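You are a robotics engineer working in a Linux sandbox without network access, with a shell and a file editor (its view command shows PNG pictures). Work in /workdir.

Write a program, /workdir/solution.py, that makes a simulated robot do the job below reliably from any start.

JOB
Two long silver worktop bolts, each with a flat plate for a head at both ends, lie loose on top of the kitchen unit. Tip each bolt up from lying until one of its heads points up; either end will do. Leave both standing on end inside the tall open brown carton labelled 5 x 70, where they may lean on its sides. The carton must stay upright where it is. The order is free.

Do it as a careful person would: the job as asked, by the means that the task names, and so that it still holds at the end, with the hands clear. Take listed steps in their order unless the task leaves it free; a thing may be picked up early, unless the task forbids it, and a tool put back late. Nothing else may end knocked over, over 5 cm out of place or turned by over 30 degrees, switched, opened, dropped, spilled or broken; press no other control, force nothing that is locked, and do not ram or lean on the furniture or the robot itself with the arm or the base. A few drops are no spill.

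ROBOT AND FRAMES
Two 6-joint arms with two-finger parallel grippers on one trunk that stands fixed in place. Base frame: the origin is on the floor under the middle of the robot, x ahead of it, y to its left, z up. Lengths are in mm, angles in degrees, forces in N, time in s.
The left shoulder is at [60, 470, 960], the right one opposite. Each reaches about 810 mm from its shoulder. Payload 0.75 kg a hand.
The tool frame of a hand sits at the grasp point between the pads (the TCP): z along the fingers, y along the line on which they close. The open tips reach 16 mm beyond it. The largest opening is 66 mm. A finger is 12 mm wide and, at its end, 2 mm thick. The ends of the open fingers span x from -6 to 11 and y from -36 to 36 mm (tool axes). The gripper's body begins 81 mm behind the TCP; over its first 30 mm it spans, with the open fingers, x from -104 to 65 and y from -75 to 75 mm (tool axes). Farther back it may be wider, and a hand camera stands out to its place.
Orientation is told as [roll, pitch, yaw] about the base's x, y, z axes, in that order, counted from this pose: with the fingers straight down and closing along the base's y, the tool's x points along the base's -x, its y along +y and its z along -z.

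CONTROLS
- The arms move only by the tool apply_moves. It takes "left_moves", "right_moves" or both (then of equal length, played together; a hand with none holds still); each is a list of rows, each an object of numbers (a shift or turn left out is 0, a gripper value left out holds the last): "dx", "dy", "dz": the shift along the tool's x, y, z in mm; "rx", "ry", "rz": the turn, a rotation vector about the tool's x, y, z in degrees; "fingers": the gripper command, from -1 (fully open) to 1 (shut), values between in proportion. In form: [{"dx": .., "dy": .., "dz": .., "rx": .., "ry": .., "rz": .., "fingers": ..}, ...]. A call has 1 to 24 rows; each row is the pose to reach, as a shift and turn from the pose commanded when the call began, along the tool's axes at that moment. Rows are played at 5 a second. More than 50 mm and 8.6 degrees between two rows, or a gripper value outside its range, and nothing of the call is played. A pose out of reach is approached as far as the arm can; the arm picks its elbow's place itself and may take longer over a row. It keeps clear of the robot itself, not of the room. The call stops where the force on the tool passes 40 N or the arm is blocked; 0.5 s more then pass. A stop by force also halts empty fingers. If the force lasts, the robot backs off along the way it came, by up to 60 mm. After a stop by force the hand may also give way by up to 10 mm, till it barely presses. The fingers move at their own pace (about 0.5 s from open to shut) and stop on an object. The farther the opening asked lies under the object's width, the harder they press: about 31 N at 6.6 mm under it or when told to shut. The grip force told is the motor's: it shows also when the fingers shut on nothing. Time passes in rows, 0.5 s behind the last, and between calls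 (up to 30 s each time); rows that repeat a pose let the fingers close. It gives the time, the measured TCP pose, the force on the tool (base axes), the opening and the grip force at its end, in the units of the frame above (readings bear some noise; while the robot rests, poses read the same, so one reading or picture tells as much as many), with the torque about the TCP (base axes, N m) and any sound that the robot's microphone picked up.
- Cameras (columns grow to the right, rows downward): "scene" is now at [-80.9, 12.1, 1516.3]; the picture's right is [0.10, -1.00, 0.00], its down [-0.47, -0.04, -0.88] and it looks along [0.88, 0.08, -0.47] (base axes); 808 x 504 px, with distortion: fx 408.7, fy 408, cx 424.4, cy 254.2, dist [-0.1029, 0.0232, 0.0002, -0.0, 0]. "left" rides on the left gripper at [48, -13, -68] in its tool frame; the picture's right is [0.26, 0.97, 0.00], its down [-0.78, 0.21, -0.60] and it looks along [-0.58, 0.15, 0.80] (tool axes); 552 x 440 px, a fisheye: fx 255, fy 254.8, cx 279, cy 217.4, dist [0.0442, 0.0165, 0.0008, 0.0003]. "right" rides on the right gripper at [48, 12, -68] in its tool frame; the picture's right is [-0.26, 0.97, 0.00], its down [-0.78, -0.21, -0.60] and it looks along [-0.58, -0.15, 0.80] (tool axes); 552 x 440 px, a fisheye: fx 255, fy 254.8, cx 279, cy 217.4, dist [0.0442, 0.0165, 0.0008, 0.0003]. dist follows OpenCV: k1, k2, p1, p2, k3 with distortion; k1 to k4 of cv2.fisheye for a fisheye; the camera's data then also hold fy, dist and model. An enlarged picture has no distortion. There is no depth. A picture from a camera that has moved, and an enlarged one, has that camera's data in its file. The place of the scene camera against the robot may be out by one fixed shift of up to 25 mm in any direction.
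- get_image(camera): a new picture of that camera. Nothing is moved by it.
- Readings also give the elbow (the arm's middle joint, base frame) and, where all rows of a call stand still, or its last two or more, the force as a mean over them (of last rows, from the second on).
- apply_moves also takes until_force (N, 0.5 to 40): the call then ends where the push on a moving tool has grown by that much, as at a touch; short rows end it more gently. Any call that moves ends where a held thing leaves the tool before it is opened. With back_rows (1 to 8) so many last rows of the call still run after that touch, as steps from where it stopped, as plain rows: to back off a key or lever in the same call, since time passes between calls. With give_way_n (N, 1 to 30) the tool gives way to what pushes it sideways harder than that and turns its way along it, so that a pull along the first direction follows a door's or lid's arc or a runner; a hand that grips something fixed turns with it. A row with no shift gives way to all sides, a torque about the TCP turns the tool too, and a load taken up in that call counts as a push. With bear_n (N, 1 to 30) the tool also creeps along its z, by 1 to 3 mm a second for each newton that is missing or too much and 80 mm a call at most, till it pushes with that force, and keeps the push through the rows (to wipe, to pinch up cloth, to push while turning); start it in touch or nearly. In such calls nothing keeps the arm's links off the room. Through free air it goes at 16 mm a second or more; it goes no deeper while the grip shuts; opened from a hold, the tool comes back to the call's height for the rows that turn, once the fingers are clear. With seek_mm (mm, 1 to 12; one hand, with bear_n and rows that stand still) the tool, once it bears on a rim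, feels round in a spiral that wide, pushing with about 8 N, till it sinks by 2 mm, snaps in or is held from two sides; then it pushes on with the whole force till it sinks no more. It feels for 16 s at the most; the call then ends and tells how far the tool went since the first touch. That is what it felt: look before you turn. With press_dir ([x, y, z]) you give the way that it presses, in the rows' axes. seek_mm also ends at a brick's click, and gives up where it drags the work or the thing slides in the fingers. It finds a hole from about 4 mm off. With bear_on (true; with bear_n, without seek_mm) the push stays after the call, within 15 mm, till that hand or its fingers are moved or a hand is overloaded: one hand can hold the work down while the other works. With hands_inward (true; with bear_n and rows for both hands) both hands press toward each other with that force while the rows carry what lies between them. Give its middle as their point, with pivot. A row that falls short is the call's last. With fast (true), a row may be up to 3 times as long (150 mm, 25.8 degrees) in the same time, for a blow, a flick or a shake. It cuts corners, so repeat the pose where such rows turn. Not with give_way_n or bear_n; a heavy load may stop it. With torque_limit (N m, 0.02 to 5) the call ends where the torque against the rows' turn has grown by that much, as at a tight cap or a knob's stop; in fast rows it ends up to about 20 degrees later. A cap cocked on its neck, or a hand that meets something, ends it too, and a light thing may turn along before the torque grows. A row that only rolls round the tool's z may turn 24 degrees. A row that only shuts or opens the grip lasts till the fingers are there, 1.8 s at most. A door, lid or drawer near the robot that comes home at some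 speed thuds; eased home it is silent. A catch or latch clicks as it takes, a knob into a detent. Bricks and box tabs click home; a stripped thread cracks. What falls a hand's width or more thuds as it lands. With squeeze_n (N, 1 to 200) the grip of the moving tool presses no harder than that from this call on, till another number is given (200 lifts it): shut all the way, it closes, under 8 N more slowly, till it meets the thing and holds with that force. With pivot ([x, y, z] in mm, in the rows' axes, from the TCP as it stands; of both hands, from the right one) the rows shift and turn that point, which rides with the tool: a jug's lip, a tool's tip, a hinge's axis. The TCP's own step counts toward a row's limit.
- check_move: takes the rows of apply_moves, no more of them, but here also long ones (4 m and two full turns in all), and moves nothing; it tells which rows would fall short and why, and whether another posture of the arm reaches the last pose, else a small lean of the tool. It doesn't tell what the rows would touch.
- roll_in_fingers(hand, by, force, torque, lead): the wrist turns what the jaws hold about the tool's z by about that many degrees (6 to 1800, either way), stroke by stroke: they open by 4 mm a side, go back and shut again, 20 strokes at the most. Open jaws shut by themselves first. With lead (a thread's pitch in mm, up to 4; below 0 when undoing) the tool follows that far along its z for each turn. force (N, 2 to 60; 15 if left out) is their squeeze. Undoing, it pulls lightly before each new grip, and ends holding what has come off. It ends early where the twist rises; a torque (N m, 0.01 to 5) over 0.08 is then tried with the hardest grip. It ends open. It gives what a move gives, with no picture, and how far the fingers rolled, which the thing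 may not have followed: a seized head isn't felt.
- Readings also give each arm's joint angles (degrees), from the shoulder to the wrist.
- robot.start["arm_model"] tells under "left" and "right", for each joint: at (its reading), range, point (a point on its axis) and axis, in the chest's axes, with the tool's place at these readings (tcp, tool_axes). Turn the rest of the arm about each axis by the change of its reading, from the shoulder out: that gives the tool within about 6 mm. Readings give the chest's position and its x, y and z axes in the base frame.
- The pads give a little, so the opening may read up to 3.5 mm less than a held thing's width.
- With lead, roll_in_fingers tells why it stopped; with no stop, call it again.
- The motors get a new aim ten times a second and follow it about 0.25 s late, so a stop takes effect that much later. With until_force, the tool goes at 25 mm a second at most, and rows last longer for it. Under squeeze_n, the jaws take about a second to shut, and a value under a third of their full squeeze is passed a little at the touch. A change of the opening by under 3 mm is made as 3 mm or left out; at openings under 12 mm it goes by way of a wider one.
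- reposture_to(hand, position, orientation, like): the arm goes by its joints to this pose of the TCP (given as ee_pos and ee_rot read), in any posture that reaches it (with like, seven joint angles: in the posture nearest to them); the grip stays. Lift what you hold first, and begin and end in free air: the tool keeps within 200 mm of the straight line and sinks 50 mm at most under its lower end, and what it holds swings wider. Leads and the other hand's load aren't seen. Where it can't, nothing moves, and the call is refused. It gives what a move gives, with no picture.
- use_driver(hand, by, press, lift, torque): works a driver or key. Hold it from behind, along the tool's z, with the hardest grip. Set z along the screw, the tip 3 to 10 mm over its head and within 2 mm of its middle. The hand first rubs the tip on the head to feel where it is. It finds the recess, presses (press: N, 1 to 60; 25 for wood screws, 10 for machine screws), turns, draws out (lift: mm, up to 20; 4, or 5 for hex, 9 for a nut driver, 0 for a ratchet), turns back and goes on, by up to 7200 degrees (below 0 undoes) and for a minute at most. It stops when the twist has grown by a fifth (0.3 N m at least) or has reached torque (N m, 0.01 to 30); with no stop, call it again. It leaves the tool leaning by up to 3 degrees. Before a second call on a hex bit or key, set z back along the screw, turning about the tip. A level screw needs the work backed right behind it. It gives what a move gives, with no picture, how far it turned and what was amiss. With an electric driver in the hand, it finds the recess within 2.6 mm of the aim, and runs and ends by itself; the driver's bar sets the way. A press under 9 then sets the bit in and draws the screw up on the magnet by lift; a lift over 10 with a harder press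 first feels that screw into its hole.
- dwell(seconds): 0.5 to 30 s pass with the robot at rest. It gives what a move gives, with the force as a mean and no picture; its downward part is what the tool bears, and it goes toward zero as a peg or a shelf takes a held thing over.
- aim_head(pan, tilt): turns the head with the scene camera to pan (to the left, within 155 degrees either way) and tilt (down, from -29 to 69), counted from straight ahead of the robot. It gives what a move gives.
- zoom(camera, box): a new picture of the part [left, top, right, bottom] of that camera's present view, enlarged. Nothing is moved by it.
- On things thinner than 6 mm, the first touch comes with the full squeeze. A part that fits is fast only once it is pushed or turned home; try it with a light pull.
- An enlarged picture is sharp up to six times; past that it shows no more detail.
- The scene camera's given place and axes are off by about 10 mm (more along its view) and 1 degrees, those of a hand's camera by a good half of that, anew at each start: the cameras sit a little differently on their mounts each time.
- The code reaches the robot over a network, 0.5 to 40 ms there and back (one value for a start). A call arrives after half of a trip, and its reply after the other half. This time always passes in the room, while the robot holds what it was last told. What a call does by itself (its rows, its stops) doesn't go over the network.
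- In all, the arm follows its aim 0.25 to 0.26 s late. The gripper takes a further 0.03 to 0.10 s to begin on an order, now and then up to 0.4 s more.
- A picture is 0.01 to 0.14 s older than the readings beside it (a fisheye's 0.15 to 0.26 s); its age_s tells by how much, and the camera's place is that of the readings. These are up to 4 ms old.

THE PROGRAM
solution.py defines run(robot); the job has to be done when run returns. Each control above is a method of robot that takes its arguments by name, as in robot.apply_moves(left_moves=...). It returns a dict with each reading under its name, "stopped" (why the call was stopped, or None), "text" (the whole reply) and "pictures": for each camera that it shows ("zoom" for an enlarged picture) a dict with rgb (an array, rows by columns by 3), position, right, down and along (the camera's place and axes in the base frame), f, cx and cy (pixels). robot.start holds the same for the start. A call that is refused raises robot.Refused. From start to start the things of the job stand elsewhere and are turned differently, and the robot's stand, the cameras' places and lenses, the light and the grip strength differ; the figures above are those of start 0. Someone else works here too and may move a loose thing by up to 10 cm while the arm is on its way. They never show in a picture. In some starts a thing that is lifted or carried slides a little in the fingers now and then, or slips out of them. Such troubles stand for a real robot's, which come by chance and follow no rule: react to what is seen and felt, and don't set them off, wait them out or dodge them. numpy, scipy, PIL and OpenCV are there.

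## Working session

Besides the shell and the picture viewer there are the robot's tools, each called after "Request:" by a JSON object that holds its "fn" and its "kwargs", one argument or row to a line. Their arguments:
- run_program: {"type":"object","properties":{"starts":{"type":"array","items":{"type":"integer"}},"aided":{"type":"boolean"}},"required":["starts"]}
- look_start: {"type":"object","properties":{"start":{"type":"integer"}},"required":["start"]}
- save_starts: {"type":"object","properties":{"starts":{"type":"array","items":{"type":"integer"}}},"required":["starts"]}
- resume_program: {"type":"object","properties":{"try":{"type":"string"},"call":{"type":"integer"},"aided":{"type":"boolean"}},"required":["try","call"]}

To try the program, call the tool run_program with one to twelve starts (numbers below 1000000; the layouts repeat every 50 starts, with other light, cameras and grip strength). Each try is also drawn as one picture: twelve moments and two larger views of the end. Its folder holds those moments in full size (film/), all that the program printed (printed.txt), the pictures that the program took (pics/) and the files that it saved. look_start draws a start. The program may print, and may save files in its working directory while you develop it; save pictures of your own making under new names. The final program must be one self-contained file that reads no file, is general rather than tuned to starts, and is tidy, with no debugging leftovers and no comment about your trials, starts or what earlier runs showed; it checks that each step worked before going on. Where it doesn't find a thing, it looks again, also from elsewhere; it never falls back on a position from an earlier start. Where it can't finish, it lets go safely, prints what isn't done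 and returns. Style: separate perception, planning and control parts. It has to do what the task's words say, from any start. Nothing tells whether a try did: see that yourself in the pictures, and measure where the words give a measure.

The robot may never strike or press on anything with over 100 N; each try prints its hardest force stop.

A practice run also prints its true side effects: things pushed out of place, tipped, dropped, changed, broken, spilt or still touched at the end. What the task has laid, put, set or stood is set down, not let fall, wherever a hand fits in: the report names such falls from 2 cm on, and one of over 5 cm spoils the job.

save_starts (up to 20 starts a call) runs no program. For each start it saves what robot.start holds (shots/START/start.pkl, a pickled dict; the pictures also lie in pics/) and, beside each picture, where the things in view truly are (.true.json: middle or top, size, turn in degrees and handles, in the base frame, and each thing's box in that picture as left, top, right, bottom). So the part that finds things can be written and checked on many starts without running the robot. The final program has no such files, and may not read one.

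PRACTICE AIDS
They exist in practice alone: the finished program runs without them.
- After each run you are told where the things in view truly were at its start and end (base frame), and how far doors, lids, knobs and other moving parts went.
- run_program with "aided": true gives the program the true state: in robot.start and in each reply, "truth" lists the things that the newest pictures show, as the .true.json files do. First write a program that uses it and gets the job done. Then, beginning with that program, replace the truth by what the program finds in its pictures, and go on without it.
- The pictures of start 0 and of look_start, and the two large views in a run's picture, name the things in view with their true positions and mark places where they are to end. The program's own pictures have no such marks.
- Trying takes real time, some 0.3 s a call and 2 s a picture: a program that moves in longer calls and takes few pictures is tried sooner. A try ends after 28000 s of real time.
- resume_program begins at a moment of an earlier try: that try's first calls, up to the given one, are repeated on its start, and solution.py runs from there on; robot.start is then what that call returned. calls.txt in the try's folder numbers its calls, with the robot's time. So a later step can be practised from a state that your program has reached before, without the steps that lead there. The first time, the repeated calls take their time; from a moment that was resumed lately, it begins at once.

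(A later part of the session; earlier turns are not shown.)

```bash
cd /workdir && cat src/a_geometry.py src/b_shapes.py
```

```text
"""Stand two worktop bolts on end in an open carton.

Parts: geometry, perception (edge models fitted to pictures), planning (grips, reach and
clearance), control (the soft arms) and the job itself. Lengths are in mm, angles in degrees,
and a pose is a 4 x 4 matrix.
"""
import itertools
from collections import namedtuple

import cv2
import numpy as np
from numpy.lib.stride_tricks import sliding_window_view
from scipy.ndimage import binary_opening, gaussian_filter1d
from scipy.spatial import ConvexHull
from scipy.spatial.transform import Rotation


class Setback(Exception):
    """A step did not work out."""


# ======================================================================================
# Geometry
# ======================================================================================

X, Y, Z = np.eye(3)


def unit(v):
    v = np.asarray(v, float)
    return v / np.maximum(np.linalg.norm(v, axis=-1, keepdims=True), 1e-9)


def grid(*values):
    """Every combination of the given values, one to a row."""
    return np.array(list(itertools.product(*values)), float)


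def rot(vector):
    """The rotation matrix (or matrices) of a rotation vector in degrees."""
    turns = Rotation.from_rotvec(np.reshape(vector, (-1, 3)), degrees=True)
    return turns.as_matrix().reshape(np.shape(vector) + (3,))


def rotvec(matrix):
    return Rotation.from_matrix(matrix).as_rotvec(degrees=True)


def make_pose(position=(0, 0, 0), axes=np.eye(3)):
    position, axes = np.asarray(position, float), np.asarray(axes, float)
    pose = np.zeros(np.broadcast_shapes(position.shape[:-1], axes.shape[:-2]) + (4, 4))
    pose[..., :3, :3], pose[..., :3, 3], pose[..., 3, 3] = axes, position, 1
    return pose


def inv(pose):
    back = np.swapaxes(pose[..., :3, :3], -1, -2)
    return make_pose(-(back @ pose[..., :3, 3:])[..., 0], back)


def carry(pose, points):
    """Points of a pose's own frame, in the frame that the pose is given in."""
    return points @ np.swapaxes(pose[..., :3, :3], -1, -2) + pose[..., None, :3, 3]


def moved(pose, shift=(0, 0, 0), turn=(0, 0, 0)):
    """A pose shifted, and turned about its own origin, along the outer axes."""
    return make_pose(pose[..., :3, 3] + shift, rot(turn) @ pose[..., :3, :3])


def offset(pose, start):
    """The shift and turn (six numbers) that take start to pose."""
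    return np.r_[pose[:3, 3] - start[:3, 3], rotvec(pose[:3, :3] @ start[:3, :3].T)]


def gap(pose, start):
    """The distance and the angle between two poses."""
    step = offset(pose, start)
    return np.linalg.norm(step[:3]), np.linalg.norm(step[3:])


def blend(start, end, share):
    step = share * offset(end, start)
    return moved(start, step[:3], step[3:])


def heading(vector):
    return np.degrees(np.arctan2(vector[1], vector[0]))


def level(angle):
    """The level unit vector (or vectors) with this heading."""
    angle = np.radians(angle)
    return np.stack([np.cos(angle), np.sin(angle), 0 * angle], -1)


def upright(pose):
    return make_pose(pose[:3, 3], rot(heading(pose[:3, 0]) * Z))


def angle_between(a, b):
    return np.degrees(np.arccos(np.clip(unit(a) @ unit(b), -1, 1)))


class Kinematics:
    """Closed-form model of one arm, measured from the robot's own description of it.

    Joints: waist, shoulder, elbow, forearm roll, wrist pitch, wrist roll. The elbow is up and
    the wrist pitch is positive, which is the posture that the arm starts in.
    """

    def __init__(self, start, side):
        model = start["arm_model"][side]
        points = np.array(model["point"])
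        upper = points[3] - points[1]
        self.shoulder = points[1] + start["chest position"]
        self.upper = np.linalg.norm(upper)
        self.fore = np.linalg.norm(points[5] - points[3])
        self.hand = np.linalg.norm(model["tcp"] - points[5])
        self.bend = np.degrees(np.arctan2(upper[0], upper[2])) - model["at"][1]
        self.low, self.high = np.delete(np.array(model["range"], float), 2, 0).T

    def joints(self, poses):
        axes = poses[..., :3, :3]
        wrist = poses[..., :3, 3] - self.hand * axes[..., 2] - self.shoulder
        far = np.linalg.norm(wrist, axis=-1)
        a, b = self.upper, self.fore
        waist = np.arctan2(wrist[..., 1], wrist[..., 0])
        slope = np.arctan2(np.hypot(wrist[..., 0], wrist[..., 1]), wrist[..., 2])
        upper = slope - np.arccos(np.clip((a * a + far * far - b * b) / (2 * a * far), -1, 1))
        fore = slope + np.arccos(np.clip((b * b + far * far - a * a) / (2 * b * far), -1, 1))
        forearm = Rotation.from_euler("ZY", np.stack([waist, fore], -1).reshape(-1, 2))
        m = np.swapaxes(forearm.as_matrix().reshape(axes.shape), -1, -2) @ axes
        q = np.degrees(np.stack([waist, upper, fore - upper,
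                                 np.arctan2(m[..., 1, 2], m[..., 0, 2]),
                                 np.arccos(np.clip(m[..., 2, 2], -1, 1)),
                                 np.arctan2(m[..., 2, 1], -m[..., 2, 0])], -1))
        return q + self.bend * np.array([0, -1, 1, 0, 0, 0])

    def links(self, q):
        """The poses of the forearm (at the wrist) and of the tool at these joint angles."""
        q = np.asarray(q, float)
        waist = rot(q[..., 0:1] * Z)
        forearm = waist @ rot((q[..., 1:2] + q[..., 2:3]) * Y) @ rot(q[..., 3:4] * Z)
        axes = forearm @ rot(q[..., 4:5] * Y) @ rot(q[..., 5:6] * Z)
        elbow = self.shoulder + self.upper * (waist @ rot((q[..., 1:2] + self.bend) * Y))[..., 2]
        wrist = elbow + self.fore * forearm[..., 2]
        return make_pose(wrist, forearm), make_pose(wrist + self.hand * axes[..., 2], axes)

    def pose(self, q):
        return self.links(q)[1]

    def margin(self, q):
        """Degrees left to a joint's end, to a straight wrist or (2 mm each) to full stretch."""
        low = np.maximum(self.low, [-180, -180, -180, -180, 8, -180])
        stretch = (self.upper + self.fore) * (1 - np.cos(np.radians(q[..., 2] - self.bend) / 2))
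        return np.minimum(np.minimum(q - low, self.high - q).min(-1), stretch / 2 - 1)


# ======================================================================================
# The shapes of the things and of the robot
# ======================================================================================

def box_corners(low, high):
    return grid(*zip(low, high))


def box_edges(corners):
    return [(corners[i], corners[i | bit]) for bit in (1, 2, 4) for i in range(8) if not i & bit]


def ring(x, radius, sides):
    """The corners of a regular polygon round the x axis."""
    angle = np.arange(sides) * 2 * np.pi / sides
    return np.c_[np.full(sides, x), radius * np.cos(angle), radius * np.sin(angle)]


def loop(corners):
    return list(zip(corners, np.roll(corners, -1, 0)))


def along_edges(edges, spacing):
    """Evenly spread points on straight edges, and the edges' directions there."""
    points, tangents = [np.zeros((0, 3))], [np.zeros((0, 3))]
    for a, b in edges:
        count = max(1, round(np.linalg.norm(b - a) / spacing))
        points.append(a + np.outer((np.arange(count) + 0.5) / count, b - a))
        tangents.append(np.tile(unit(b - a), (count, 1)))
    return np.vstack(points), np.vstack(tangents)


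class Shape:
    """A thing made of convex solids, with the edges that it shows in a picture.

    Rods are round parts on the x axis, (from, to, radius); their outline depends on the eye.
    """

    def __init__(self, solids, edges=(), rods=(), spacing=4.0):
        self.solids, self.rods, self.spacing = solids, rods, spacing
        self.corners = np.vstack(solids)
        self.length = np.ptp(self.corners, axis=0).max()
        self.planes = [np.unique(ConvexHull(s).equations.round(6), axis=0) for s in solids]
        self.points, self.tangents = along_edges(edges, spacing)
        cores = along_edges([(a * X, b * X) for a, b, _ in rods], spacing)[0]
        self.wire = np.unique(np.vstack([self.points, cores]).round(1), axis=0)

    def distance(self, points):
        """About how far points (own frame) lie outside the solids."""
        flat = points.reshape(-1, 3).T.astype(np.float32)
        each = [(planes[:, :3] @ flat + planes[:, 3:]).max(0)
                for planes in map(np.float32, self.planes)]
        return np.min(each, 0).reshape(points.shape[:-1])

    def hides(self, points, eye, grow=-0.15):
        """Which points (own frame) the solids, grown by so much, hide from the eye."""
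        hidden = np.zeros(points.shape[:-1], bool)
        for planes in self.planes:
            outside = points @ planes[:, :3].T + planes[:, 3] - grow
            rate = (eye - points) @ planes[:, :3].T
            share = -outside / np.where(np.abs(rate) < 1e-9, 1e-9, rate)
            enter = np.where(rate <= -1e-9, share, 0).max(-1)
            leave = np.where(rate > -1e-9, share, 1).min(-1)
            hidden |= np.maximum(enter, 0) < leave
        return hidden

    def outline(self, eye):
        """The edge points that the eye (own frame) sees, and the edges' directions."""
        aside = unit(np.cross(X, eye))
        sides = [(a * X + s * r * aside, b * X + s * r * aside)
                 for a, b, r in self.rods for s in (-1, 1)]
        points, tangents = along_edges(sides, 2 * self.spacing)
        points, tangents = np.vstack([self.points, points]), np.vstack([self.tangents, tangents])
        seen = ~self.hides(points, eye)
        return points[seen], tangents[seen]


# The bolt's frame: x along the rod toward the nut, y along the plates' long sides.
BOLTS = 2
BOLT_HALF = 75.0
ROD_RADIUS = 3.0
PLATE_X = {1: 55.0, -1: -62.0}
PLATE_HALF = np.array([1.5, 14.7, 7.6])
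NUT_END, NUT_RADIUS = 69.0, 5.77
STUB = 64.5             # from here on, at both ends, the rod is free for the fingers

# The carton's frame: z up from the middle of its foot, the label toward -y, the flap at +y.
CARTON_HALF = np.array([40.0, 30.0])
CARTON_HEIGHT = 140.0
CARD = 1.5
FLAP_TOP = np.array([38.0, 205.0])
LABEL = (-32.0, 32.0, 78.5, 134.2)


def stub_middle(end):
    return end * (STUB + BOLT_HALF) / 2 * X


def bolt_shape():
    plates = [box_corners(x * X - PLATE_HALF, x * X + PLATE_HALF) for x in PLATE_X.values()]
    nut = [ring(x, NUT_RADIUS, 6) for x in (PLATE_X[1] + PLATE_HALF[0], NUT_END)]
    ends = [ring(x, ROD_RADIUS, 8) for x in (-BOLT_HALF, BOLT_HALF)]
    rims = box_edges(plates[0]) + box_edges(plates[1])
    short = [(a, b) for a, b in rims if a[0] != b[0]]     # counted thrice: they fix the width
    edges = rims + 2 * short + list(zip(*nut)) + loop(nut[1]) + loop(ends[0]) + loop(ends[1])
    return Shape(plates + [np.vstack(nut), np.vstack(ends)], edges,
                 [(-BOLT_HALF, BOLT_HALF, ROD_RADIUS)], 3.0)


def plate_shape():
    corners = box_corners(-PLATE_HALF, PLATE_HALF)
    return Shape([corners], box_edges(corners), spacing=1.5)


def mouth_shape():
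    """The carton's rim, in a frame of its own at the middle of the mouth."""
    rims = [np.array([[-w, -d, 0], [w, -d, 0], [w, d, 0], [-w, d, 0]])
            for w, d in (CARTON_HALF, CARTON_HALF - CARD)]
    return Shape([np.vstack([rims[0], rims[0] - 0.1 * Z])], loop(rims[0]) + loop(rims[1]))


def flap_shape():
    (w, d), h, t = CARTON_HALF, CARTON_HEIGHT, CARD
    corners = np.array([[x, y - back, z] for x in (-w, w) for back in (t, 0)
                        for y, z in ((d + t, h), FLAP_TOP)])
    return Shape([corners], box_edges(corners), spacing=7.0)


def carton_shape():
    (w, d), h, t = CARTON_HALF, CARTON_HEIGHT, CARD
    flap = flap_shape().corners
    walls = [box_corners(low, high) for low, high in (
        ([-w, -d, 0], [w, t - d, h]), ([-w, d - t, 0], [w, d, h]), ([-w, -d, 0], [t - w, d, h]),
        ([w - t, -d, 0], [w, d, h]), ([-w, -d, 0], [w, d, t]))]
    left, right, low, high = LABEL
    label = np.array([[left, -d, low], [right, -d, low], [right, -d, high], [left, -d, high]])
    mouth = np.array([[t - w, t - d, h], [w - t, t - d, h], [w - t, d - t, h], [t - w, d - t, h]])
    outside = box_edges(box_corners([-w, -d, 0], [w, d, h]))
    edges = ([(a, b) for a, b in outside if min(a @ (Y + Z), b @ (Y + Z)) < d + h] + loop(mouth)
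             + loop(label) + [(a, b) for a, b in box_edges(flap) if max(a[2], b[2]) > h])
    return Shape(walls + [flap], edges, spacing=7.0)


# Cross sections of a finger in the tool frame: z, then the span in x and outward from the pad.
FINGER = ((16, -2, 8, 0, 1.75), (-20, -14.3, 15, 3.3, 17.8), (-39, -22, 26, 5, 26),
          (-52, -29, 30, 6, 27), (-75, -22, 22, 6, 27))


def finger_corners(opening, sections=FINGER):
    return [np.array([[x, side * (opening / 2 + y), z] for z, x0, x1, y0, y1 in sections
                      for x in (x0, x1) for y in (y0, y1)], float) for side in (-1, 1)]


def fingertips_shape(opening):
    """The straight ends of both fingers, which the hand's own camera sees."""
    tips = finger_corners(opening, FINGER[:2])
    edges = [(a, b) for tip in tips for a, b in box_edges(tip) if max(a[2], b[2]) > 0]
    return Shape(tips, edges, spacing=2.0)


def hand_shape(opening):
    """The gripper in its tool frame: fingers, rail, camera, the mount opposite, and wrist."""
    parts = [box_corners(low, high) for low, high in (
        ([-20, -75, -112], [32, 75, -75]), ([30, -26, -95], [65, 26, -68]),
        ([-104, -25, -145], [-45, 25, -81]), ([-45, -32, -225], [30, 32, -112]))]
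    solids = finger_corners(opening) + parts
    return Shape(solids, [edge for part in parts for edge in box_edges(part)], spacing=30.0)


def forearm_shape():
    """The forearm, with z along it from the elbow and y along the wrist's pitch axis."""
    parts = [box_corners([-28, -42, -105], [28, 42, 20]),
             box_corners([-22, -22, -300], [22, 22, -105])]
    return Shape(parts, [edge for part in parts for edge in box_edges(part)], spacing=30.0)


FULL_OPENING = 66.0
GRIP_OPENING = 22.0     # passes over a stub and meets the face of its plate
BOLT, PLATE = bolt_shape(), plate_shape()
CARTON, MOUTH, FLAP = carton_shape(), mouth_shape(), flap_shape()
HAND, OPEN_HAND, FOREARM = hand_shape(GRIP_OPENING), hand_shape(FULL_OPENING), forearm_shape()
```

```bash
cd /workdir && cat src/c_vision.py src/d_finders.py
```

```text
# ======================================================================================
# Perception: fitting shapes to the edges in pictures
# ======================================================================================

EDGE_CONTRAST = 1.0     # the step in Lab units per pixel that counts as half an edge
EDGE_BINS = 12          # edge directions that are told apart
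CHROMA = 2.0            # weight of colour against brightness
CHANCE = 0.3            # the share of an outline that meets edges by mere chance
MODEL_ERROR = 0.3       # mm by which a rounded edge may miss the model's
SOFT = 2.5              # changes wider than so many pixels are shading, not edges


class View:
    """A picture, its camera, and the things in it that may hide others."""

    def __init__(self, picture):
        axes = np.column_stack([picture[name] for name in ("right", "down", "along")])
        self.pose = make_pose(picture["position"], Rotation.from_matrix(axes).as_matrix())
        self.focal = np.array([picture["f"], picture.get("fy", picture["f"])])
        self.centre = np.array([picture["cx"], picture["cy"]])
        self.lens = np.array(picture.get("dist", np.zeros(5)), float)
        self.fisheye = picture.get("model") == "fisheye"
        self.rgb = np.asarray(picture["rgb"])
        self.size = np.array(self.rgb.shape[1::-1])
        lab = cv2.cvtColor(self.rgb.astype(np.float32) / 255, cv2.COLOR_RGB2Lab)
        self.lab = cv2.GaussianBlur(lab * np.float32([1, CHROMA, CHROMA]), (0, 0), 0.7)
        self.blockers = []
        self.veiled = np.zeros(self.rgb.shape[:2], np.uint8)
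        self.maps = {}

    @property
    def eye(self):
        return self.pose[:3, 3]

    def project(self, points):
        local = (points - self.eye) @ self.pose[:3, :3]
        k = self.lens
        if self.fisheye:
            aside = np.maximum(np.linalg.norm(local[..., :2], axis=-1, keepdims=True), 1e-9)
            a = np.arctan2(aside, local[..., 2:])
            flat = local[..., :2] / aside * a * np.polyval(np.r_[k[3::-1], 1], a * a)
        else:
            flat = local[..., :2] / np.maximum(local[..., 2:], 1e-3)
            r2 = np.minimum((flat ** 2).sum(-1, keepdims=True), 4.0)
            flat = flat * (1 + r2 * (k[0] + r2 * (k[1] + r2 * k[4])))
        return flat * self.focal + self.centre

    def inside(self, pixels, border=3):
        return ((pixels > border) & (pixels < self.size - 1 - border)).all(-1)

    def scale(self, point):
        """Pixels per millimetre at this point."""
        sight = point - self.eye
        return self.focal[0] / (np.linalg.norm(sight) if self.fisheye else sight @ self.pose[:3, 2])

    def from_above(self, centre, reach, scale):
        """A square of the level plane through centre, redrawn as if looked straight down on."""
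        steps = np.arange(-reach, reach, 1 / scale)
        spots = self.project(centre - steps[:, None, None] * X - steps[:, None] * Y)
        rgb = cv2.remap(self.rgb, spots.astype(np.float32), None, cv2.INTER_CUBIC,
                        borderMode=cv2.BORDER_REPLICATE)
        sight = centre - self.eye
        view = View(dict(rgb=rgb, position=self.eye, right=-Y, down=-X, along=-Z,
                         f=-scale * sight[2], cx=scale * (reach + sight[1]),
                         cy=scale * (reach + sight[0])))
        view.blockers = list(self.blockers)
        view.veiled[~self.inside(spots)] = 1
        return view

    def reframe(self, pose):
        """Move the camera and what blocks it to a frame in which the old one has this pose."""
        self.pose = pose @ self.pose
        self.blockers = [(shape, pose @ place, grow) for shape, place, grow in self.blockers]

    def veil(self, shape, pose):
        """From now on ignore the part of the picture that this thing accounts for."""
        for solid in shape.solids:
            corners = cv2.convexHull(self.project(carry(pose, solid)).round().astype(np.int32))
            cv2.fillConvexPoly(self.veiled, corners, 1)
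            cv2.polylines(self.veiled, [corners], True, 1, round(2 * self.scale(pose[:3, 3])))
        self.maps = {}

    def shows(self, points):
        """Which points are in the picture, and neither hidden nor veiled."""
        pixels = self.project(points)
        columns, rows = np.clip(pixels, 0, self.size - 1).astype(int).T
        return self.inside(pixels) & self.unblocked(points) & (self.veiled[rows, columns] == 0)

    def unblocked(self, points):
        free = np.ones(points.shape[:-1], bool)
        for shape, pose, grow in self.blockers:
            back = inv(pose)
            free &= ~shape.hides(carry(back, points), carry(back, self.eye[None])[0], grow)
        return free

    def outline(self, shape, pose):
        """A thing's edge points (world), their pixels and the edges' normals in the picture."""
        points, tangents = shape.outline(carry(inv(pose), self.eye[None])[0])
        points, tangents = carry(pose, points), tangents @ pose[:3, :3].T
        pixels = self.project(points)
        along = unit(self.project(points + 0.5 * tangents) - pixels)
        return points, pixels, along[:, ::-1] * [-1, 1]

    def colours(self, pixels):
        flat = pixels.reshape(len(pixels), -1, 2).astype(np.float32)
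        found = cv2.remap(self.lab, flat, None, cv2.INTER_LINEAR, borderMode=cv2.BORDER_REPLICATE)
        return found.reshape(pixels.shape[:-1] + (3,))

    def nearest_edges(self, pixels, normals, reach):
        """For each point: how far along its normal an edge of the picture lies, and how clear."""
        span = int(np.ceil(2.5 * reach)) + 6
        steps = np.arange(-span, span + 1.0)
        sideways = np.arange(-4, 5, 2.0)[:, None] * (normals[:, None, ::-1] * [-1, 1])
        spots = (pixels[:, None] + steps[:, None] * normals[:, None])[:, :, None]
        profile = self.colours(spots + sideways[:, None]).mean(2)
        slope = (profile[:, 2:] - profile[:, :-2]) / 2
        sharp = slope - gaussian_filter1d(slope, SOFT, axis=1, mode="nearest")
        slope = np.maximum((sharp * unit(slope)).sum(-1), 0)
        before, peak, after = slope[:, :-2], slope[:, 1:-1], slope[:, 2:]
        place = steps[2:-2] + (after - before) / np.maximum(4 * peak - 2 * (before + after), 1e-6)
        clarity = np.where((peak >= before) & (peak > after),
                           peak ** 2 / (peak ** 2 + EDGE_CONTRAST ** 2), 0)
        merit = clarity * np.exp(-0.5 * (place / reach) ** 2)
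        best = np.arange(len(pixels)), merit.argmax(1)
        return np.where(merit[best] > 0, place[best], 0), merit[best]

    def edge_maps(self, shrink):
        """One shrunk map for each direction, high near the edges that run that way."""
        if shrink not in self.maps:
            detail = self.lab - cv2.GaussianBlur(self.lab, (0, 0), SOFT)
            dx, dy = (cv2.Sobel(detail, -1, *order) / 8 for order in ((1, 0), (0, 1)))
            xx, xy, yy = (cv2.GaussianBlur((a * b).sum(-1), (0, 0), 0.8)
                          for a, b in ((dx, dx), (dx, dy), (dy, dy)))
            usual = np.minimum(cv2.blur(xx + yy, (25, 25)), 30)
            maps = []
            for angle in np.arange(EDGE_BINS) * 2 * np.pi / EDGE_BINS:
                agree = np.maximum((xx - yy) * np.cos(angle) + 2 * xy * np.sin(angle), 0)
                agree *= (agree / (xx + yy + 1e-6)) ** 3 * (1 - self.veiled)
                agree /= xx + yy + EDGE_CONTRAST ** 2 + 0.3 * usual
                agree = cv2.dilate(agree.astype(np.float32), np.ones((shrink | 1,) * 2))
                agree = cv2.GaussianBlur(agree, (0, 0), 0.7 * shrink)[::shrink, ::shrink]
                maps.append(agree - 0.7 * cv2.blur(agree, (15, 15)))
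            self.maps[shrink] = np.array(maps)
        return self.maps[shrink]


def sweep(view, shape, poses, reach, grain, plane=None, keep=6, pivot=np.zeros(3)):
    """Slide each trial pose's outline over the picture, by up to reach, in steps of grain.

    Returns the best unlike poses, best first. They are shifted across the line of sight, or
    within the plane with the given normal, by as much as puts the pivot (a point of the thing)
    where it was found.
    """
    found = []
    for pose in poses:
        origin = carry(pose, pivot[None])[0]
        points, pixels, normals = view.outline(shape, pose)
        scale = view.scale(origin)
        use = view.inside(pixels, -reach * scale / 2)
        if reach < shape.length:
            use &= view.unblocked(points)
        if use.sum() < 20:
            continue
        shrink = max(1, round(grain * scale))
        span = int(reach * scale / shrink) + 1
        cells = np.round(pixels[use] / shrink).astype(int)
        corner = cells.min(0) - span
        maps = view.edge_maps(shrink)
        top = max(0, -corner.min(), *(cells.max(0) + span + 1 - maps.shape[:0:-1]))
        maps = np.pad(maps, ((0, 0), (top, top), (top, top))) if top else maps
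        windows = sliding_window_view(maps, (2 * span + 1,) * 2, (1, 2))
        bins = np.round(np.arctan2(normals[use, 1], normals[use, 0]) * EDGE_BINS / np.pi)
        cells += top - span
        score = windows[bins.astype(int) % EDGE_BINS, cells[:, 1], cells[:, 0]].sum(0)
        score /= np.sqrt(use.sum())
        sight = unit(origin - view.eye)
        normal = sight if plane is None else plane
        ways = np.linalg.svd(normal[None])[2][1:]
        to_ways = np.linalg.inv(view.project(origin + ways) - view.project(origin))
        for _ in range(2):
            row, column = np.unravel_index(score.argmax(), score.shape)
            shift = (np.array([column, row]) - span) * shrink @ to_ways @ ways
            found.append((score[row, column], moved(pose, shift)))
            score[max(0, row - 3):row + 4, max(0, column - 3):column + 4] = -1
    best = []
    for score, pose in sorted(found, key=lambda item: -item[0]):
        if all(np.greater(gap(pose, other), (4 * grain, 8)).any() for other in best):
            best.append(pose)
            if len(best) == keep:
                break
    return best


class Fit:
    """A thing's pose, drawn onto the edges in one or more views, and how well they bear it out.

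    Start is the first guess. The prior is the expected pose; spread tells how far the pivot (a
    point of the thing) may have shifted from there along each axis, and the thing turned.
    """

    def __init__(self, shape, views, start, spread, prior=None, pivot=(0, 0, 0),
                 reaches=(5, 4, 3, 2, 1.5, 1, 1)):
        self.shape, self.views, self.pose = shape, views, start
        pivot = make_pose(pivot)
        prior = (start if prior is None else prior) @ pivot
        stiffness = np.diag(1 / np.square(np.asarray(spread, float)))
        for reach in reaches:
            here = self.pose @ pivot
            slopes, errors, merits = self.match(here[:3, 3], reach)
            weighted = slopes.T * merits / (2 * reach) ** 2
            step = np.linalg.solve(weighted @ slopes + stiffness,
                                   weighted @ errors + stiffness @ offset(prior, here))
            self.pose = moved(here, step[:3], step[3:]) @ inv(pivot)
        merits = self.match(prior[:3, 3], 1.0)[2]
        strain = offset(prior, self.pose @ pivot)
        self.count = len(merits)
        self.score = merits.sum() / (self.count + 10)
        self.support = (merits - CHANCE).sum() - strain @ stiffness @ strain / 2

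    def match(self, centre, reach):
        """For each edge point: how it moves with the pose, how far off its edge is, how clear."""
        slopes, errors, merits = [np.zeros((0, 6))], [[]], [[]]
        for view in self.views:
            points, pixels, normals = view.outline(self.shape, self.pose)
            use = view.shows(points)
            if not use.any():
                continue
            points, pixels, normals = points[use], pixels[use], normals[use]
            coarse = np.clip(MODEL_ERROR * view.scale(centre), 1, 2.5)
            pull = ((view.project(points + 0.1 * np.eye(3)[:, None]) - pixels) * normals).sum(-1)
            pull = pull.T / 0.1 / coarse
            slopes.append(np.c_[pull, np.radians(np.cross(points - centre, pull))])
            error, merit = view.nearest_edges(pixels, normals, reach * coarse)
            errors.append(error / coarse)
            merits.append(merit)
        return np.vstack(slopes), np.concatenate(errors), np.concatenate(merits)


# ======================================================================================
# Perception: finding the carton and the bolts in a view
# ======================================================================================

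STANDING_SUPPORT = 24   # edge points beyond chance that make a bolt in the carton
SPARE_SILVER = 230      # square mm: more than a bolt's foot shows, so another bolt's head


def best_fit(shape, views, starts, spread, prior=None, pivot=(0, 0, 0)):
    """The best of several fits, or None."""
    fits = [Fit(shape, views, start, spread, prior, pivot) for start in starts]
    return max(fits, key=lambda fit: fit.support, default=None)


def guess_cartons(view):
    """Places at worktop height, within the arms' reach, whose outline is like the carton's."""
    seeds = [make_pose([x, y, 930], rot(yaw * Z)) for x in (300, 440, 580)
             for y in range(-450, 451, 150) for yaw in range(0, 360, 15)]
    fits = [Fit(CARTON, [view], pose, [40, 40, 40, 1, 1, 10], reaches=(3, 2, 1.5, 1, 1))
            for pose in sweep(view, CARTON, seeds, 85, 3.5, Z, 16)]
    return [fit.pose for fit in sorted(fits, key=lambda fit: -fit.support)]


def fit_carton(view, place):
    """The upright carton near this place, however it is turned."""
    sight = unit(place + 70 * Z - view.eye)
    seeds = [make_pose(place + depth * sight, rot(yaw * Z))
             for yaw in range(0, 360, 6) for depth in (-90, -45, 0, 45)]
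    return best_fit(CARTON, [view], sweep(view, CARTON, seeds, 90, 1.8, None, 16),
                    [40, 40, 40, 1, 1, 10])


def refit(shape, views, pose, shift, turn, pivot=np.zeros(3)):
    """A thing that is within about this shift and turn of a pose. The last view is searched."""
    view, spot = views[-1], make_pose(carry(pose, pivot[None])[0])
    sight = unit(spot[:3, 3] - view.eye)
    turns = grid(*[(0, -0.7, 0.7)] * 3) * turn
    if turn > 5:
        turns = np.vstack([turns, turns[1:] / 2])
    depths = np.arange(-(shift // 10), shift // 10 + 1) * 10 * shift / max(shift, 10)
    seeds = [moved(spot, depth * sight, vector) @ inv(spot) @ pose
             for vector in turns for depth in depths]
    grain = max(0.5, 1.6 / view.scale(spot[:3, 3]))
    starts = sweep(view, shape, seeds, shift + 4, grain, None, 8, pivot)
    return best_fit(shape, views, starts + [pose], [shift / 2] * 3 + [turn / 2] * 3, pose, pivot)


def camera_fix(view, carton):
    """What puts a view's camera where it sees the carton at its known pose; None if it doesn't."""
    fit = refit(CARTON, [view], carton, 12, 2.5, 100 * Z)
    note("register", fit, [view], CARTON) #DBG
    return carton @ inv(fit.pose) if fit.score > 0.55 and fit.count > 50 else None


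def fit_carton_from_above(views, pose):
    """The carton from close above, where its flat rim is easier to find than the whole of it."""
    rise = CARTON_HEIGHT * Z
    seeds = [pose @ make_pose(rise + depth * Z, rot(yaw * Z))
             for depth in range(-30, 31, 5) for yaw in range(-8, 9, 2)]
    fits = [refit(CARTON, views, mouth @ make_pose(-rise), 5, 6, rise)
            for mouth in sweep(views[-1], MOUTH, seeds, 45, 1.0, pose[:3, 2], 4)]
    return max(fits, key=lambda fit: fit.support, default=None)


def end_for_end(pose):
    """The pose of a bolt turned round, with its plates in the same two places."""
    return pose @ make_pose(sum(PLATE_X.values()) * X, rot(180 * Z))


def refit_lying_bolt(view, pose):
    """A bolt that lies within a few millimetres of this pose, either way round."""
    starts = [pose, end_for_end(pose)]
    for seed in starts[:2]:
        starts += sweep(view, BOLT, moved(seed, turn=np.outer([-2, 0, 2], Z)), 6, 0.6, Z, 2)
    return best_fit(BOLT, [view], starts, [8, 8, 2, 1, 1, 4])


def fit_lying_bolts(view, centre, reach):
    """Fits of bolts that lie within reach of centre on the level plane through it, best first."""
    fits = []
    for roll, height in ((0, PLATE_HALF[2]), (90, PLATE_HALF[1])):
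        middle = centre + height * Z
        seeds = [make_pose(middle, rot(yaw * Z) @ rot(roll * X)) for yaw in range(0, 180, 3)]
        above = view.from_above(middle, reach + BOLT_HALF + 15, 1.3)
        for pose in sweep(above, BOLT, seeds, reach, 1.5, Z, 6):
            fits.append(best_fit(BOLT, [view], [pose, end_for_end(pose)], [10, 10, 3, 2, 2, 4]))
    return sorted(fits, key=lambda fit: -fit.support)


def tints(view, points):
    """How light, and how yellow for that, the picture is at each of these points."""
    light, _, yellow = view.colours(view.project(points)).T
    return np.array([light, yellow / (light + 16)])


def usual_tint(view, points):
    """The middle tint of those of the points that the picture shows."""
    points = points[view.shows(points)]
    return np.median(tints(view, points), 1) if len(points) > 3 else np.full(2, np.nan)


def wall_tint(view, carton):
    return usual_tint(view, carry(carton, MOUTH.points * 0.93 + (CARTON_HEIGHT - 6) * Z))


def spare_silver(view, carton):
    """Points, a millimetre apart, where the carton's mouth shows silver that is not veiled."""
    across = [np.arange(2 - half, half - 1) for half in CARTON_HALF]
    points = carry(carton, grid(*across, [CARTON_HEIGHT]))
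    light, yellow = tints(view, points) / wall_tint(view, carton)[:, None]
    silver = view.shows(points) & (light > 1.1) & (yellow < 0.75)
    return points[binary_opening(silver.reshape(len(across[0]), -1), np.ones((3, 3))).ravel()]


def fit_upper_plates(view, carton):
    """Fits of silver plates at about the height of the carton's rim, best first."""
    tilts = [0 * Z] + [16 * level(side) for side in range(0, 360, 45)]
    seeds = [carton @ make_pose(height * Z, rot(tilt) @ rot(spin * Z) @ rot(-90 * Y))
             for height in (127, 138) for tilt in tilts for spin in range(0, 180, 7)]
    fits = [Fit(PLATE, [view], pose, [3, 3, 5, 8, 8, 4])
            for pose in sweep(view, PLATE, seeds, CARTON_HALF[0], 0.8, Z, 40)]
    face = grid([PLATE_HALF[0]], (-12, -9, -6, 6, 9, 12), (-5, 0, 5))
    wall, best = wall_tint(view, carton), []
    for fit in sorted(fits, key=lambda fit: -fit.support):
        light, yellow = usual_tint(view, carry(fit.pose, face))
        if (light > 1.1 * wall[0] and yellow < 0.9 * wall[1]
                and sum(gap(fit.pose, other.pose)[0] < 12 for other in best) < 2):
            best.append(fit)
    return best


def stands_in(carton, bolt):
    """Whether a bolt is within the carton's walls, with its foot down by the floor."""
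    corners = carry(inv(carton) @ bolt, BOLT.corners)
    return (np.abs(corners[:, :2]) < CARTON_HALF + 7).all() and -8 < corners[:, 2].min() < 28


def fit_standing_bolt(view, carton):
    """The best fit of a bolt on end in the carton, or None. Its upper plate is found first."""
    feet = carry(carton, grid(range(-30, 31, 5), range(-20, 21, 5), [0]))
    fits = []
    for plate in fit_upper_plates(view, carton)[:5]:
        top, ups = plate.pose[:3, 3], unit(plate.pose[:3, 3] - feet)
        thirds = unit(np.cross(ups, plate.pose[:3, 1]))
        tops = make_pose(top, np.stack([ups, np.cross(thirds, ups), thirds], -1))
        for end, turn in ((1, 0), (-1, 180)):
            pivot = PLATE_X[end] * X
            seeds = tops @ make_pose(axes=rot(turn * Z)) @ make_pose(-pivot)
            fits += [Fit(BOLT, [view], pose, [2, 2, 3, 3, 3, 3], None, pivot)
                     for pose in sweep(view, BOLT, seeds, 1, 0.8, Z, 4, pivot)]
    return max((fit for fit in fits if stands_in(carton, fit.pose)),
               key=lambda fit: fit.support, default=None)


def standing_bolts(view, carton, most):
    """The poses of up to so many bolts in the carton, from a view into it.

    A bolt that leans under another shows too few edges. Its head is then told by its colour.
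    """
    found = []
    while len(found) < most:
        fit = fit_standing_bolt(view, carton)
        note("standing", fit, [view], BOLT) #DBG
        if fit: print("    support", round(fit.support), "foot", round(lowest(BOLT, fit.pose) - carton[2, 3], 1)) #DBG
        if not fit or fit.support < STANDING_SUPPORT:
            silver = spare_silver(view, carton)
            print("    support by silver", len(silver)) #DBG
            if found and len(silver) > SPARE_SILVER:
                found.append(make_pose(silver.mean(0) - PLATE_X[1] * Z, found[0][:3, :3]))
            break
        view.veil(BOLT, fit.pose)
        sight, foot = fit.pose[:3, 3] - view.eye, carry(fit.pose, BOLT.corners)[:, 2].min()
        found.append(moved(fit.pose, sight / sight[2] * (carton[2, 3] + CARD - foot)))
        truth_check(carton, found[-1]) #DBG
    return found


def fit_camera_mount(view):
    """Where a hand's camera truly sits in the tool frame, from its view of the open fingers."""
    tips = fingertips_shape(FULL_OPENING)
    seeds = [make_pose(depth * view.pose[:3, 2]) for depth in range(-12, 13, 3)]
    fit = best_fit(tips, [view], sweep(view, tips, seeds, 14, 0.5, None, 4),
                   [5, 5, 5, 0.5, 0.5, 0.5], np.eye(4))
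    return inv(fit.pose) @ view.pose


def fit_held_bolt(views, held, end):
    """A bolt between the fingers (tool frame), which square it up; it may have slid or swung."""
    stub = stub_middle(end)
    pinch = make_pose(carry(held, stub[None])[0] * [1, 0, 1])
    rod = unit(held[:3, 0] * [1, 0, 1])
    axes = rot(np.degrees(np.cross(held[:3, 0], rod))) @ held[:3, :3]
    sight = unit(pinch[:3, 3] - views[-1].eye)

    def seed(swing=0, roll=0, depth=0):
        turned = make_pose(axes=axes @ rot(roll * X))
        return moved(pinch, depth * sight, swing * Y) @ turned @ make_pose(-stub)

    def fit(swings, rolls, doubt):
        seeds = itertools.starmap(seed, itertools.product(swings, rolls, (-3, 0, 3)))
        starts = [seed()] + sweep(views[-1], BOLT, seeds, 8, 0.5, None, 6, stub)
        return best_fit(BOLT, views, starts, [3, 0.7, 2.5, 5, doubt, 2], seed(), stub)

    firm, swung = fit([0], range(-10, 11, 5), 0.3), fit(range(-96, 43, 6), [0], 30)
    return swung if swung.support > firm.support + 20 else firm
```

```bash
cd /workdir && cat src/d_sight.py src/f_control.py dev/debug.py
```

```text
# ======================================================================================
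# Perception: working the cameras
# ======================================================================================

SURE = 0.45             # the share of a thing's outline that must show for it to count as seen
LIKELY = 0.4            # the share that will do for a bolt that is looked at again and again
CLEAR = 0.62            # and the share that rules out a look-alike of the carton
LYING_SUPPORT = 42      # edge points beyond chance that make a lying bolt
HEAD_TILT = 36.0
HEAD_RADIUS = 119.0     # the head's camera sits so far off its axis, so panning shifts it
STANDPOINTS = (0, -40, 40)      # pans, counted from the carton


class Cameras:
    """Takes pictures and finds things in them.

    All places are told as the scene camera sees them with the head turned to the carton.
    """

    def __init__(self, robot, arms):
        self.robot, self.arms = robot, arms
        self.pan, self.anchored = 0.0, False
        self.turned, self.wide = None, {}
        self.lenses, self.mounts = {}, {}
        for arm in arms:
            lens = View(robot.start["pictures"][arm.side])
            lens.pose = self.mounts[arm] = inv(arm.reading) @ lens.pose
            lens.pose = fit_camera_mount(lens)
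            lens.blockers = [(Shape(finger_corners(FULL_OPENING)), np.eye(4), 1.0)]
            self.lenses[arm] = lens

    def zoom(self, camera, wide, points, border):
        """An enlarged view round some points, which the wide view tells where to find."""
        pixels, pad = wide.project(points), border * wide.scale(points.mean(0))
        box = np.r_[np.clip(pixels.min(0) - pad, 0, wide.size - 40),
                    np.clip(pixels.max(0) + pad, 40, wide.size)]
        return View(self.robot.zoom(camera=camera, box=[int(v) for v in box])["pictures"]["zoom"])

    def scene(self, aside=0.0, points=None, border=25.0):
        """The scene camera's view, whole or round some points, with the head turned aside."""
        pan = self.pan + aside
        reply = (self.robot.dwell(seconds=0.5) if pan == self.turned
                 else self.robot.aim_head(pan=pan, tilt=HEAD_TILT))
        self.turned = pan
        for arm in self.arms:
            arm.note(reply)
        if points is None or pan not in self.wide:
            self.wide[pan] = View(self.robot.get_image(camera="scene")["pictures"]["scene"])
        view = self.wide[pan]
        if points is not None:
            view = self.zoom("scene", view, points, border)
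        view.blockers = [(shape, pose, 1.0) for arm in self.arms for shape, pose in arm.body()]
        return view

    @property
    def head_eyes(self):
        """Where the scene camera is at each of its standpoints."""
        swings = level(self.pan + np.array(STANDPOINTS)) - level(self.pan)
        return self.wide[self.pan].eye + HEAD_RADIUS * swings

    def hand(self, arm, points=None, border=0.0, others=()):
        """A hand camera's whole view, or the part round some points, all in the tool frame."""
        lens = self.lenses[arm]
        if points is None:
            view = View(self.robot.get_image(camera=arm.side)["pictures"][arm.side])
            arm.reading = view.pose @ inv(self.mounts[arm])
        else:
            view = self.zoom(arm.side, lens, points, border)
        view.reframe(lens.pose @ inv(arm.reading @ self.mounts[arm]))
        view.blockers = [(Shape(finger_corners(arm.opening)), np.eye(4), 1.0)]
        view.blockers += [(shape, inv(arm.pose) @ pose, 2.0) for shape, pose in others]
        return view

    def carton_near(self, pose, aside=0.0):
        """The carton's pose, if it stands near this one, however turned; else None."""
        for border in (70, 25):
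            view = self.scene(aside, carry(pose, CARTON.corners), border)
            fit = fit_carton(view, pose[:3, 3])
            fit = fit and refit(CARTON, [view], fit.pose, 12, 3)
            note("carton", fit, [view], CARTON) #DBG
            if not fit or fit.score < SURE:
                return None
            pose = fit.pose
        return upright(pose) if fit.score > CLEAR else None

    def carton_still_at(self, pose):
        """The carton's pose, if it is within a little of this one; else None."""
        view = self.scene(0, carry(pose, CARTON.corners), 40)
        fit = refit(CARTON, [view], pose, 20, 4)
        note("carton again", fit, [view], CARTON, pose) #DBG
        return upright(fit.pose) if fit.score > CLEAR and fit.count > 80 else None

    def find_carton(self):
        """Look for the carton all over, from several standpoints."""
        for aside in STANDPOINTS:
            for guess in guess_cartons(self.scene(aside))[:3]:
                if not self.anchored:
                    self.pan = round(heading(guess[:3, 3] - self.wide[self.turned].eye))
                pose = self.carton_near(guess)
                if pose is not None:
                    self.anchored = True
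                    return pose
        raise Setback("the carton is not to be seen")

    def unit_top(self, carton, points, border, aside=0.0, fix=np.eye(4)):
        """The scene camera's view round some points on the unit, its camera put right by fix."""
        view = self.scene(aside, carry(inv(fix), points), border)
        view.pose = fix @ view.pose
        view.blockers.append((CARTON, carton, 2.0))
        return view

    def lying_bolt_at(self, pose, carton, aside=0.0, fix=np.eye(4)):
        """The pose of a lying bolt, if a close look shows it at about this one; else None."""
        view = self.unit_top(carton, carry(pose, BOLT.corners), 25, aside, fix)
        fit = refit_lying_bolt(view, pose)
        note("lying", fit, [view], BOLT) #DBG
        if fit.support < LYING_SUPPORT:
            return None
        roll = 90 * round(np.degrees(np.arctan2(fit.pose[2, 1], fit.pose[2, 2])) / 90)
        return make_pose(fit.pose[:3, 3], rot(heading(fit.pose[:3, 0]) * Z) @ rot(roll * X))

    def bolt_has_gone(self, pose, carton):
        """Whether the place of a lying bolt is in sight, and the bolt no longer there."""
        view = self.unit_top(carton, carry(pose, BOLT.corners), 25)
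        fit = refit_lying_bolt(view, pose)
        note("still lying", fit, [view], BOLT) #DBG
        return fit.count > 80 and fit.score < SURE + 0.05

    def find_lying_bolts(self, carton, known, wanted):
        """Look where bolts were known to lie; for those still wanted, search the unit's top."""
        found = [self.lying_bolt_at(pose, carton) for pose in known]
        found = [pose for pose in found if pose is not None]
        for aside in STANDPOINTS:
            if len(found) >= wanted:
                break
            fix = np.eye(4)
            if aside:
                fix = camera_fix(self.scene(aside, carry(carton, CARTON.corners)), carton)
            for along in () if fix is None else (200, -200, 0, 440, -440):
                if len(found) < wanted:
                    found += self.search(carton[:3, 3] + along * Y, found, carton, aside, fix)
        return found

    def search(self, centre, found, carton, aside, fix):
        """A list of the one bolt, or none, that lies round centre and has not been found yet."""
        patch = centre + box_corners([-150, -200, 0], [150, 200, 0])
        view = self.unit_top(carton, patch, 10, aside, fix)
        looked = list(found)
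        for fit in fit_lying_bolts(view, centre, 140)[:4]:
            if fit.score > CHANCE + 0.05 and all(gap(fit.pose, pose)[0] > 18 for pose in looked):
                looked.append(fit.pose)
                pose = self.lying_bolt_at(fit.pose, carton, aside, fix)
                if pose is not None and all(gap(pose, other)[0] > 12 for other in found):
                    return [pose]
        return []

    def bolt_before_hand(self, arm, bolt, end, shift, turn, others=()):
        """Put the arm's pose right by where its camera sees a bolt that it is about to take."""
        views = [self.hand(arm, others=others)]
        expected = inv(arm.pose) @ bolt
        span = np.outer([end, -end if shift > 10 else -0.1 * end], BOLT_HALF * X)
        views.append(self.hand(arm, carry(expected, span), 18 + shift, others))
        fit = refit(BOLT, views, expected, shift, turn, PLATE_X[end] * X)
        if shift > 10:
            fit = refit(BOLT, views, fit.pose, 20, 5, PLATE_X[end] * X)
        note("before hand", fit, views, BOLT, expected) #DBG
        if fit.score < LIKELY:
            raise Setback("the bolt is not where it was")
        arm.correct(bolt @ inv(fit.pose))

    def bolt_in_hand(self, arm, held, end, others=()):
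        """The pose of the held bolt in the tool frame."""
        near_half = carry(held, np.outer([end, 0], BOLT_HALF * X))
        views = [self.hand(arm, others=others), self.hand(arm, near_half, 22, others)]
        fit = fit_held_bolt(views, held, end)
        note("in hand", fit, views, BOLT, held) #DBG
        if fit.score < SURE:
            raise Setback("the bolt is not to be seen in the hand")
        return fit.pose

    def carton_before_hand(self, arm, carton, others):
        """Put the arm's pose right by where its camera sees the carton, from the side."""
        views = [self.hand(arm, others=others)]
        expected = inv(arm.pose) @ carton
        views.append(self.hand(arm, carry(expected, CARTON.corners), 60, others))
        fit = refit(CARTON, views, expected, 59, 5, 100 * Z)
        fit = refit(CARTON, views, fit.pose, 12, 5, 100 * Z)
        note("carton before hand", fit, views, CARTON, expected) #DBG
        if fit.score < SURE:
            raise Setback("the carton is not to be seen from the other hand")
        arm.correct(carton @ inv(fit.pose))

    def bolt_over_carton(self, arm, held, end, carton, shift, turn, watcher=None):
        """The pose of a held bolt against the carton, or None if it doesn't show.

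        It is seen from the head's standpoints and by the watching hand, if there is one.
        """
        bolt = arm.pose @ held
        points = np.vstack([carry(bolt, BOLT.corners), carry(carton, CARTON.corners)])
        looks = [self.scene(aside, points, 12 + shift) for aside in STANDPOINTS[::-1]]
        if watcher:
            before_hand = carry(inv(watcher.pose), points)
            looks.append(self.hand(watcher, before_hand, 12 + shift, arm.body()))
            looks[-1].reframe(watcher.pose)
        views = []
        for view in looks:
            fix = camera_fix(view, carton)
            if fix is not None:
                view.pose = fix @ view.pose
                view.blockers.append((CARTON, carton, 1.0))
                views.append(view)
        if not views:
            raise Setback("the carton is not to be seen where it was")
        views.sort(key=lambda view: view.shows(view.outline(BOLT, bolt)[0]).sum())
        fit = refit(BOLT, views, bolt, shift, turn, PLATE_X[end] * X)
        note("stereo", fit, views, BOLT, bolt) #DBG
        return fit.pose if fit.score > SURE and fit.count > 60 else None

    def bolts_in_carton(self, arm, carton, most):
        """The poses of the bolts that stand in the carton, as a hand's camera sees from above."""
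        views = [self.hand(arm)]
        fit = fit_carton_from_above(views, inv(arm.pose) @ carton)
        note("peek", fit, views, CARTON, inv(arm.pose) @ carton) #DBG
        if not fit or fit.score < SURE:
            raise Setback("the carton is not to be seen from above")
        mouth = box_corners([*-CARTON_HALF, CARTON_HEIGHT], [*CARTON_HALF, BOLT_HALF * 2])
        views.append(self.hand(arm, carry(fit.pose, mouth), 4))
        fit = Fit(CARTON, views, fit.pose, [2, 2, 2, 1, 1, 1], pivot=CARTON_HEIGHT * Z)
        arm.correct(carton @ inv(fit.pose))
        views[-1].reframe(arm.pose)
        view = views[-1].from_above(carton[:3, 3] + 135 * Z, 55, 4.5)
        view.blockers.append((CARTON, carton, 0.5))
        return standing_bolts(view, carton, most)


# ======================================================================================
# Control
# ======================================================================================

TOOL_DOWN = np.diag([-1.0, 1.0, -1.0])
JOINT_FRICTION = np.array([0.17, 0.9, 0.5, 0.25, 0.25, 0.25])   # the lead that gets a joint going
JOINT_SAG = np.array([0.0, -0.7, 0.15, 0.0, 0.0, 0.0])          # the lead that bears its weight


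class Arm:
    """One soft arm. Its pose is what it reads, put right by what the cameras last saw."""

    def __init__(self, robot, side):
        self.robot, self.side = robot, side
        self.model = Kinematics(robot.start, side)
        self.shift, self.twist = np.zeros(3), np.zeros(3)
        self.trim = np.zeros(6)
        self.fingers = -1.0
        self.note(robot.start)
        self.command, self.aim, self.home = self.reading, self.joints, self.joints

    def note(self, reply):
        """Take the arm's readings from a reply of the robot."""
        axes = Rotation.from_euler("xyz", reply[f"{self.side}_ee_rot"], degrees=True).as_matrix()
        self.reading = make_pose(reply[f"{self.side}_ee_pos"], axes @ TOOL_DOWN)
        self.opening = reply[f"{self.side}_grip_width"]

    @property
    def joints(self):
        return self.model.joints(self.reading)

    @property
    def pose(self):
        return moved(self.reading, self.shift, self.twist)

    def correct(self, pose):
        """Take it that the hand truly is at this pose."""
        self.shift, self.twist = np.split(offset(pose, self.reading), 2)

    def joints_for(self, poses):
        return self.model.joints(moved(poses, -self.shift, -self.twist))

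    def body(self, poses=None):
        """The hand and the forearm (pairs of shape and pose): now, or with the hand at poses."""
        hand, poses = (hand_shape(self.opening), self.pose) if poses is None else (HAND, poses)
        forearms = self.model.links(self.joints_for(poses))[0]
        return [(hand, poses), (FOREARM, moved(forearms, self.shift))]

    def play(self, commands):
        """Send command poses as rows, split so that none is too long."""
        poses = []
        for last, pose in zip([self.command] + commands, commands):
            parts = int(max(np.divide(gap(pose, last), (48, 8.3)))) + 1
            poses += [blend(last, pose, (k + 1) / parts) for k in range(parts)]
        for first in range(0, len(poses), 24):
            steps = inv(self.command) @ np.array(poses[first:first + 24])
            rows = [dict(zip(("dx", "dy", "dz", "rx", "ry", "rz", "fingers"),
                             map(float, (*step[:3, 3], *rotvec(step[:3, :3]), self.fingers))))
                    for step in steps]
            reply = self.robot.apply_moves(**{f"{self.side}_moves": rows})
            self.note(reply)
            if reply["stopped"] or "out of reach" in reply["text"]:
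                print("   t", reply["clock"], self.reading[:3, 3], "" if reply["stopped"] else [l for l in reply["text"].splitlines() if "reach" in l]) #DBG
                self.command, self.aim = self.reading, self.joints
                why = reply["stopped"] or "out of reach"
                raise Setback(f"the {self.side} arm stopped short: {why}")
            self.command = poses[first + len(rows) - 1]

    def follow(self, path):
        """Run through joint angles. Each joint's command leads by its friction on the way."""
        leads, lead = [], np.zeros(6)
        for step in np.diff([self.aim, *path], axis=0):
            lead = np.clip(lead + 8 * step, -JOINT_FRICTION, JOINT_FRICTION)
            leads.append(lead)
        self.aim = path[-1]
        joints = np.vstack([np.add(path, leads), self.aim + lead, self.aim + lead, self.aim])
        self.play(list(self.model.pose(joints + self.trim + JOINT_SAG)))
        LOG.append((self.side, path, self.trim.copy(), lead, self.joints)) #DBG

    def swing(self, stations):
        """Go through these joint angles, all joints moving evenly from one to the next."""
        shares = np.linspace(0, 1, 100)[:, None]
        path = np.vstack([a + shares * (b - a) for a, b in zip([self.aim, *stations], stations)])
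        poses = self.model.pose(path)
        efforts = [max(np.divide(gap(a, b), (28, 7))) for a, b in zip(poses, poses[1:])]
        done = np.cumsum([0] + efforts)
        marks = np.linspace(0, done[-1], int(done[-1]) + 2)[1:-1]
        self.follow([*path[np.searchsorted(done, marks)], path[-1]])

    def glide(self, *poses, step=15.0):
        """Go in straight lines through these poses, by so many millimetres a row."""
        path, start = [], moved(self.model.pose(self.aim), self.shift, self.twist)
        for pose in poses:
            rows = int(max(np.divide(gap(pose, start), (step, step / 3)))) + 1
            path += [blend(start, pose, (k + 1) / rows) for k in range(rows)]
            start = pose
        path = self.joints_for(np.array(path))
        if np.abs(np.diff([self.aim, *path], axis=0)).max() > 60:
            raise Setback(f"the {self.side} wrist would have to flip")
        self.follow(path)

    def is_there(self, within):
        return np.less(gap(self.reading, self.model.pose(self.aim)), (within, 1.5)).all()

    def settle(self, within=1.5):
        """Trim the command till the arm reads what it aims at. A trim that fails is forgotten."""
        trim = self.trim
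        for _ in range(3):
            if self.is_there(within):
                break
            goal, self.aim = self.aim, self.joints
            self.trim = self.trim + 0.5 * (goal - self.aim)
            self.follow([goal])
        if not self.is_there(3):
            self.trim = trim

    def relax(self):
        """Stop pressing on whatever the hand has met."""
        self.aim = self.joints
        self.follow([self.aim])

    def open_on_the_way(self, opening):
        """Set the opening that the fingers take during the next move."""
        self.fingers = 1 - 2 * opening / FULL_OPENING

    def grip(self, opening):
        """Open or shut the fingers where the hand is."""
        self.open_on_the_way(opening)
        self.play([self.command] * 4)

    @property
    def pinches(self):
        """Whether the shut fingers have a rod between them."""
        return self.fingers > 0.9 and ROD_RADIUS < self.opening < 3 * ROD_RADIUS

import pickle, time
np.set_printoptions(precision=1,suppress=True,linewidth=170)
LOG=[]; NOTES=[]; SETBACKS=[]; STATE={}
class Spy:
    def __init__(s,robot): s.r=robot; s.start=robot.start; s.Refused=robot.Refused; STATE['n']=0; STATE['truth']=robot.start.get('truth'); STATE['spy']=s; STATE['clock']=0
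    def __getattr__(s,name):
        def call(**kw):
            r=getattr(s.r,name)(**kw); STATE['n']+=1
            if r.get('truth'): STATE['truth']=r['truth']
            if 'clock' in r: STATE['clock']=r['clock']
            return r
        return call
def pack(v): return dict(jpg=cv2.imencode('.png',v.rgb)[1],pose=v.pose.copy(),focal=v.focal,centre=v.centre,lens=v.lens,fisheye=v.fisheye,blockers=[(sh.solids,p,g) for sh,p,g in v.blockers])
def note(tag,fit,views,shape,prior=None):
    print(f"#{len(NOTES)} c{STATE['n']} t{STATE['clock']:.0f} {tag}",'none' if not fit else f'{fit.score:.2f} n{fit.count}',offset(fit.pose,prior) if fit and prior is not None else '')
    NOTES.append(dict(tag=tag,pose=fit and fit.pose,score=fit and fit.score,prior=prior,views=[pack(v) for v in views],shape='BOLT' if shape is BOLT else 'CARTON',truth=STATE['truth']))
def truth_check(carton,pose):
    th=STATE['truth']
    if not th: return
    c=[t for t in th if 'box' in t['name']]; bs=[t for t in th if 'bolt' in t['name']]
    if not c or not bs: return
    c=c[0]; R=rot(c['yaw']*Z); C=make_pose(np.array([*c['centre'][:2],945.])-4*R[:,1],R); P=C@inv(carton)@pose
    b=min(bs,key=lambda t:np.linalg.norm(t['centre']-P[:3,3]))
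    print('   vs truth: centre',P[:3,3]-b['centre'],'tilt',round(np.degrees(np.arcsin(abs(P[2,0]))),1),b['tilt'])
def dump(robot): pickle.dump(dict(notes=NOTES,log=LOG,truth=robot.start.get('truth')),open('data.pkl','wb'))
import builtins
LOGF=[]
def print(*a):
    if not LOGF: LOGF.append(open('log.txt','w',buffering=1))
    builtins.print(*a,file=LOGF[0])
    if str(a[0]).startswith(('Setback','Both','Not done')): builtins.print(f"t{STATE['clock']:.0f}",str(a[0])[:110])
```

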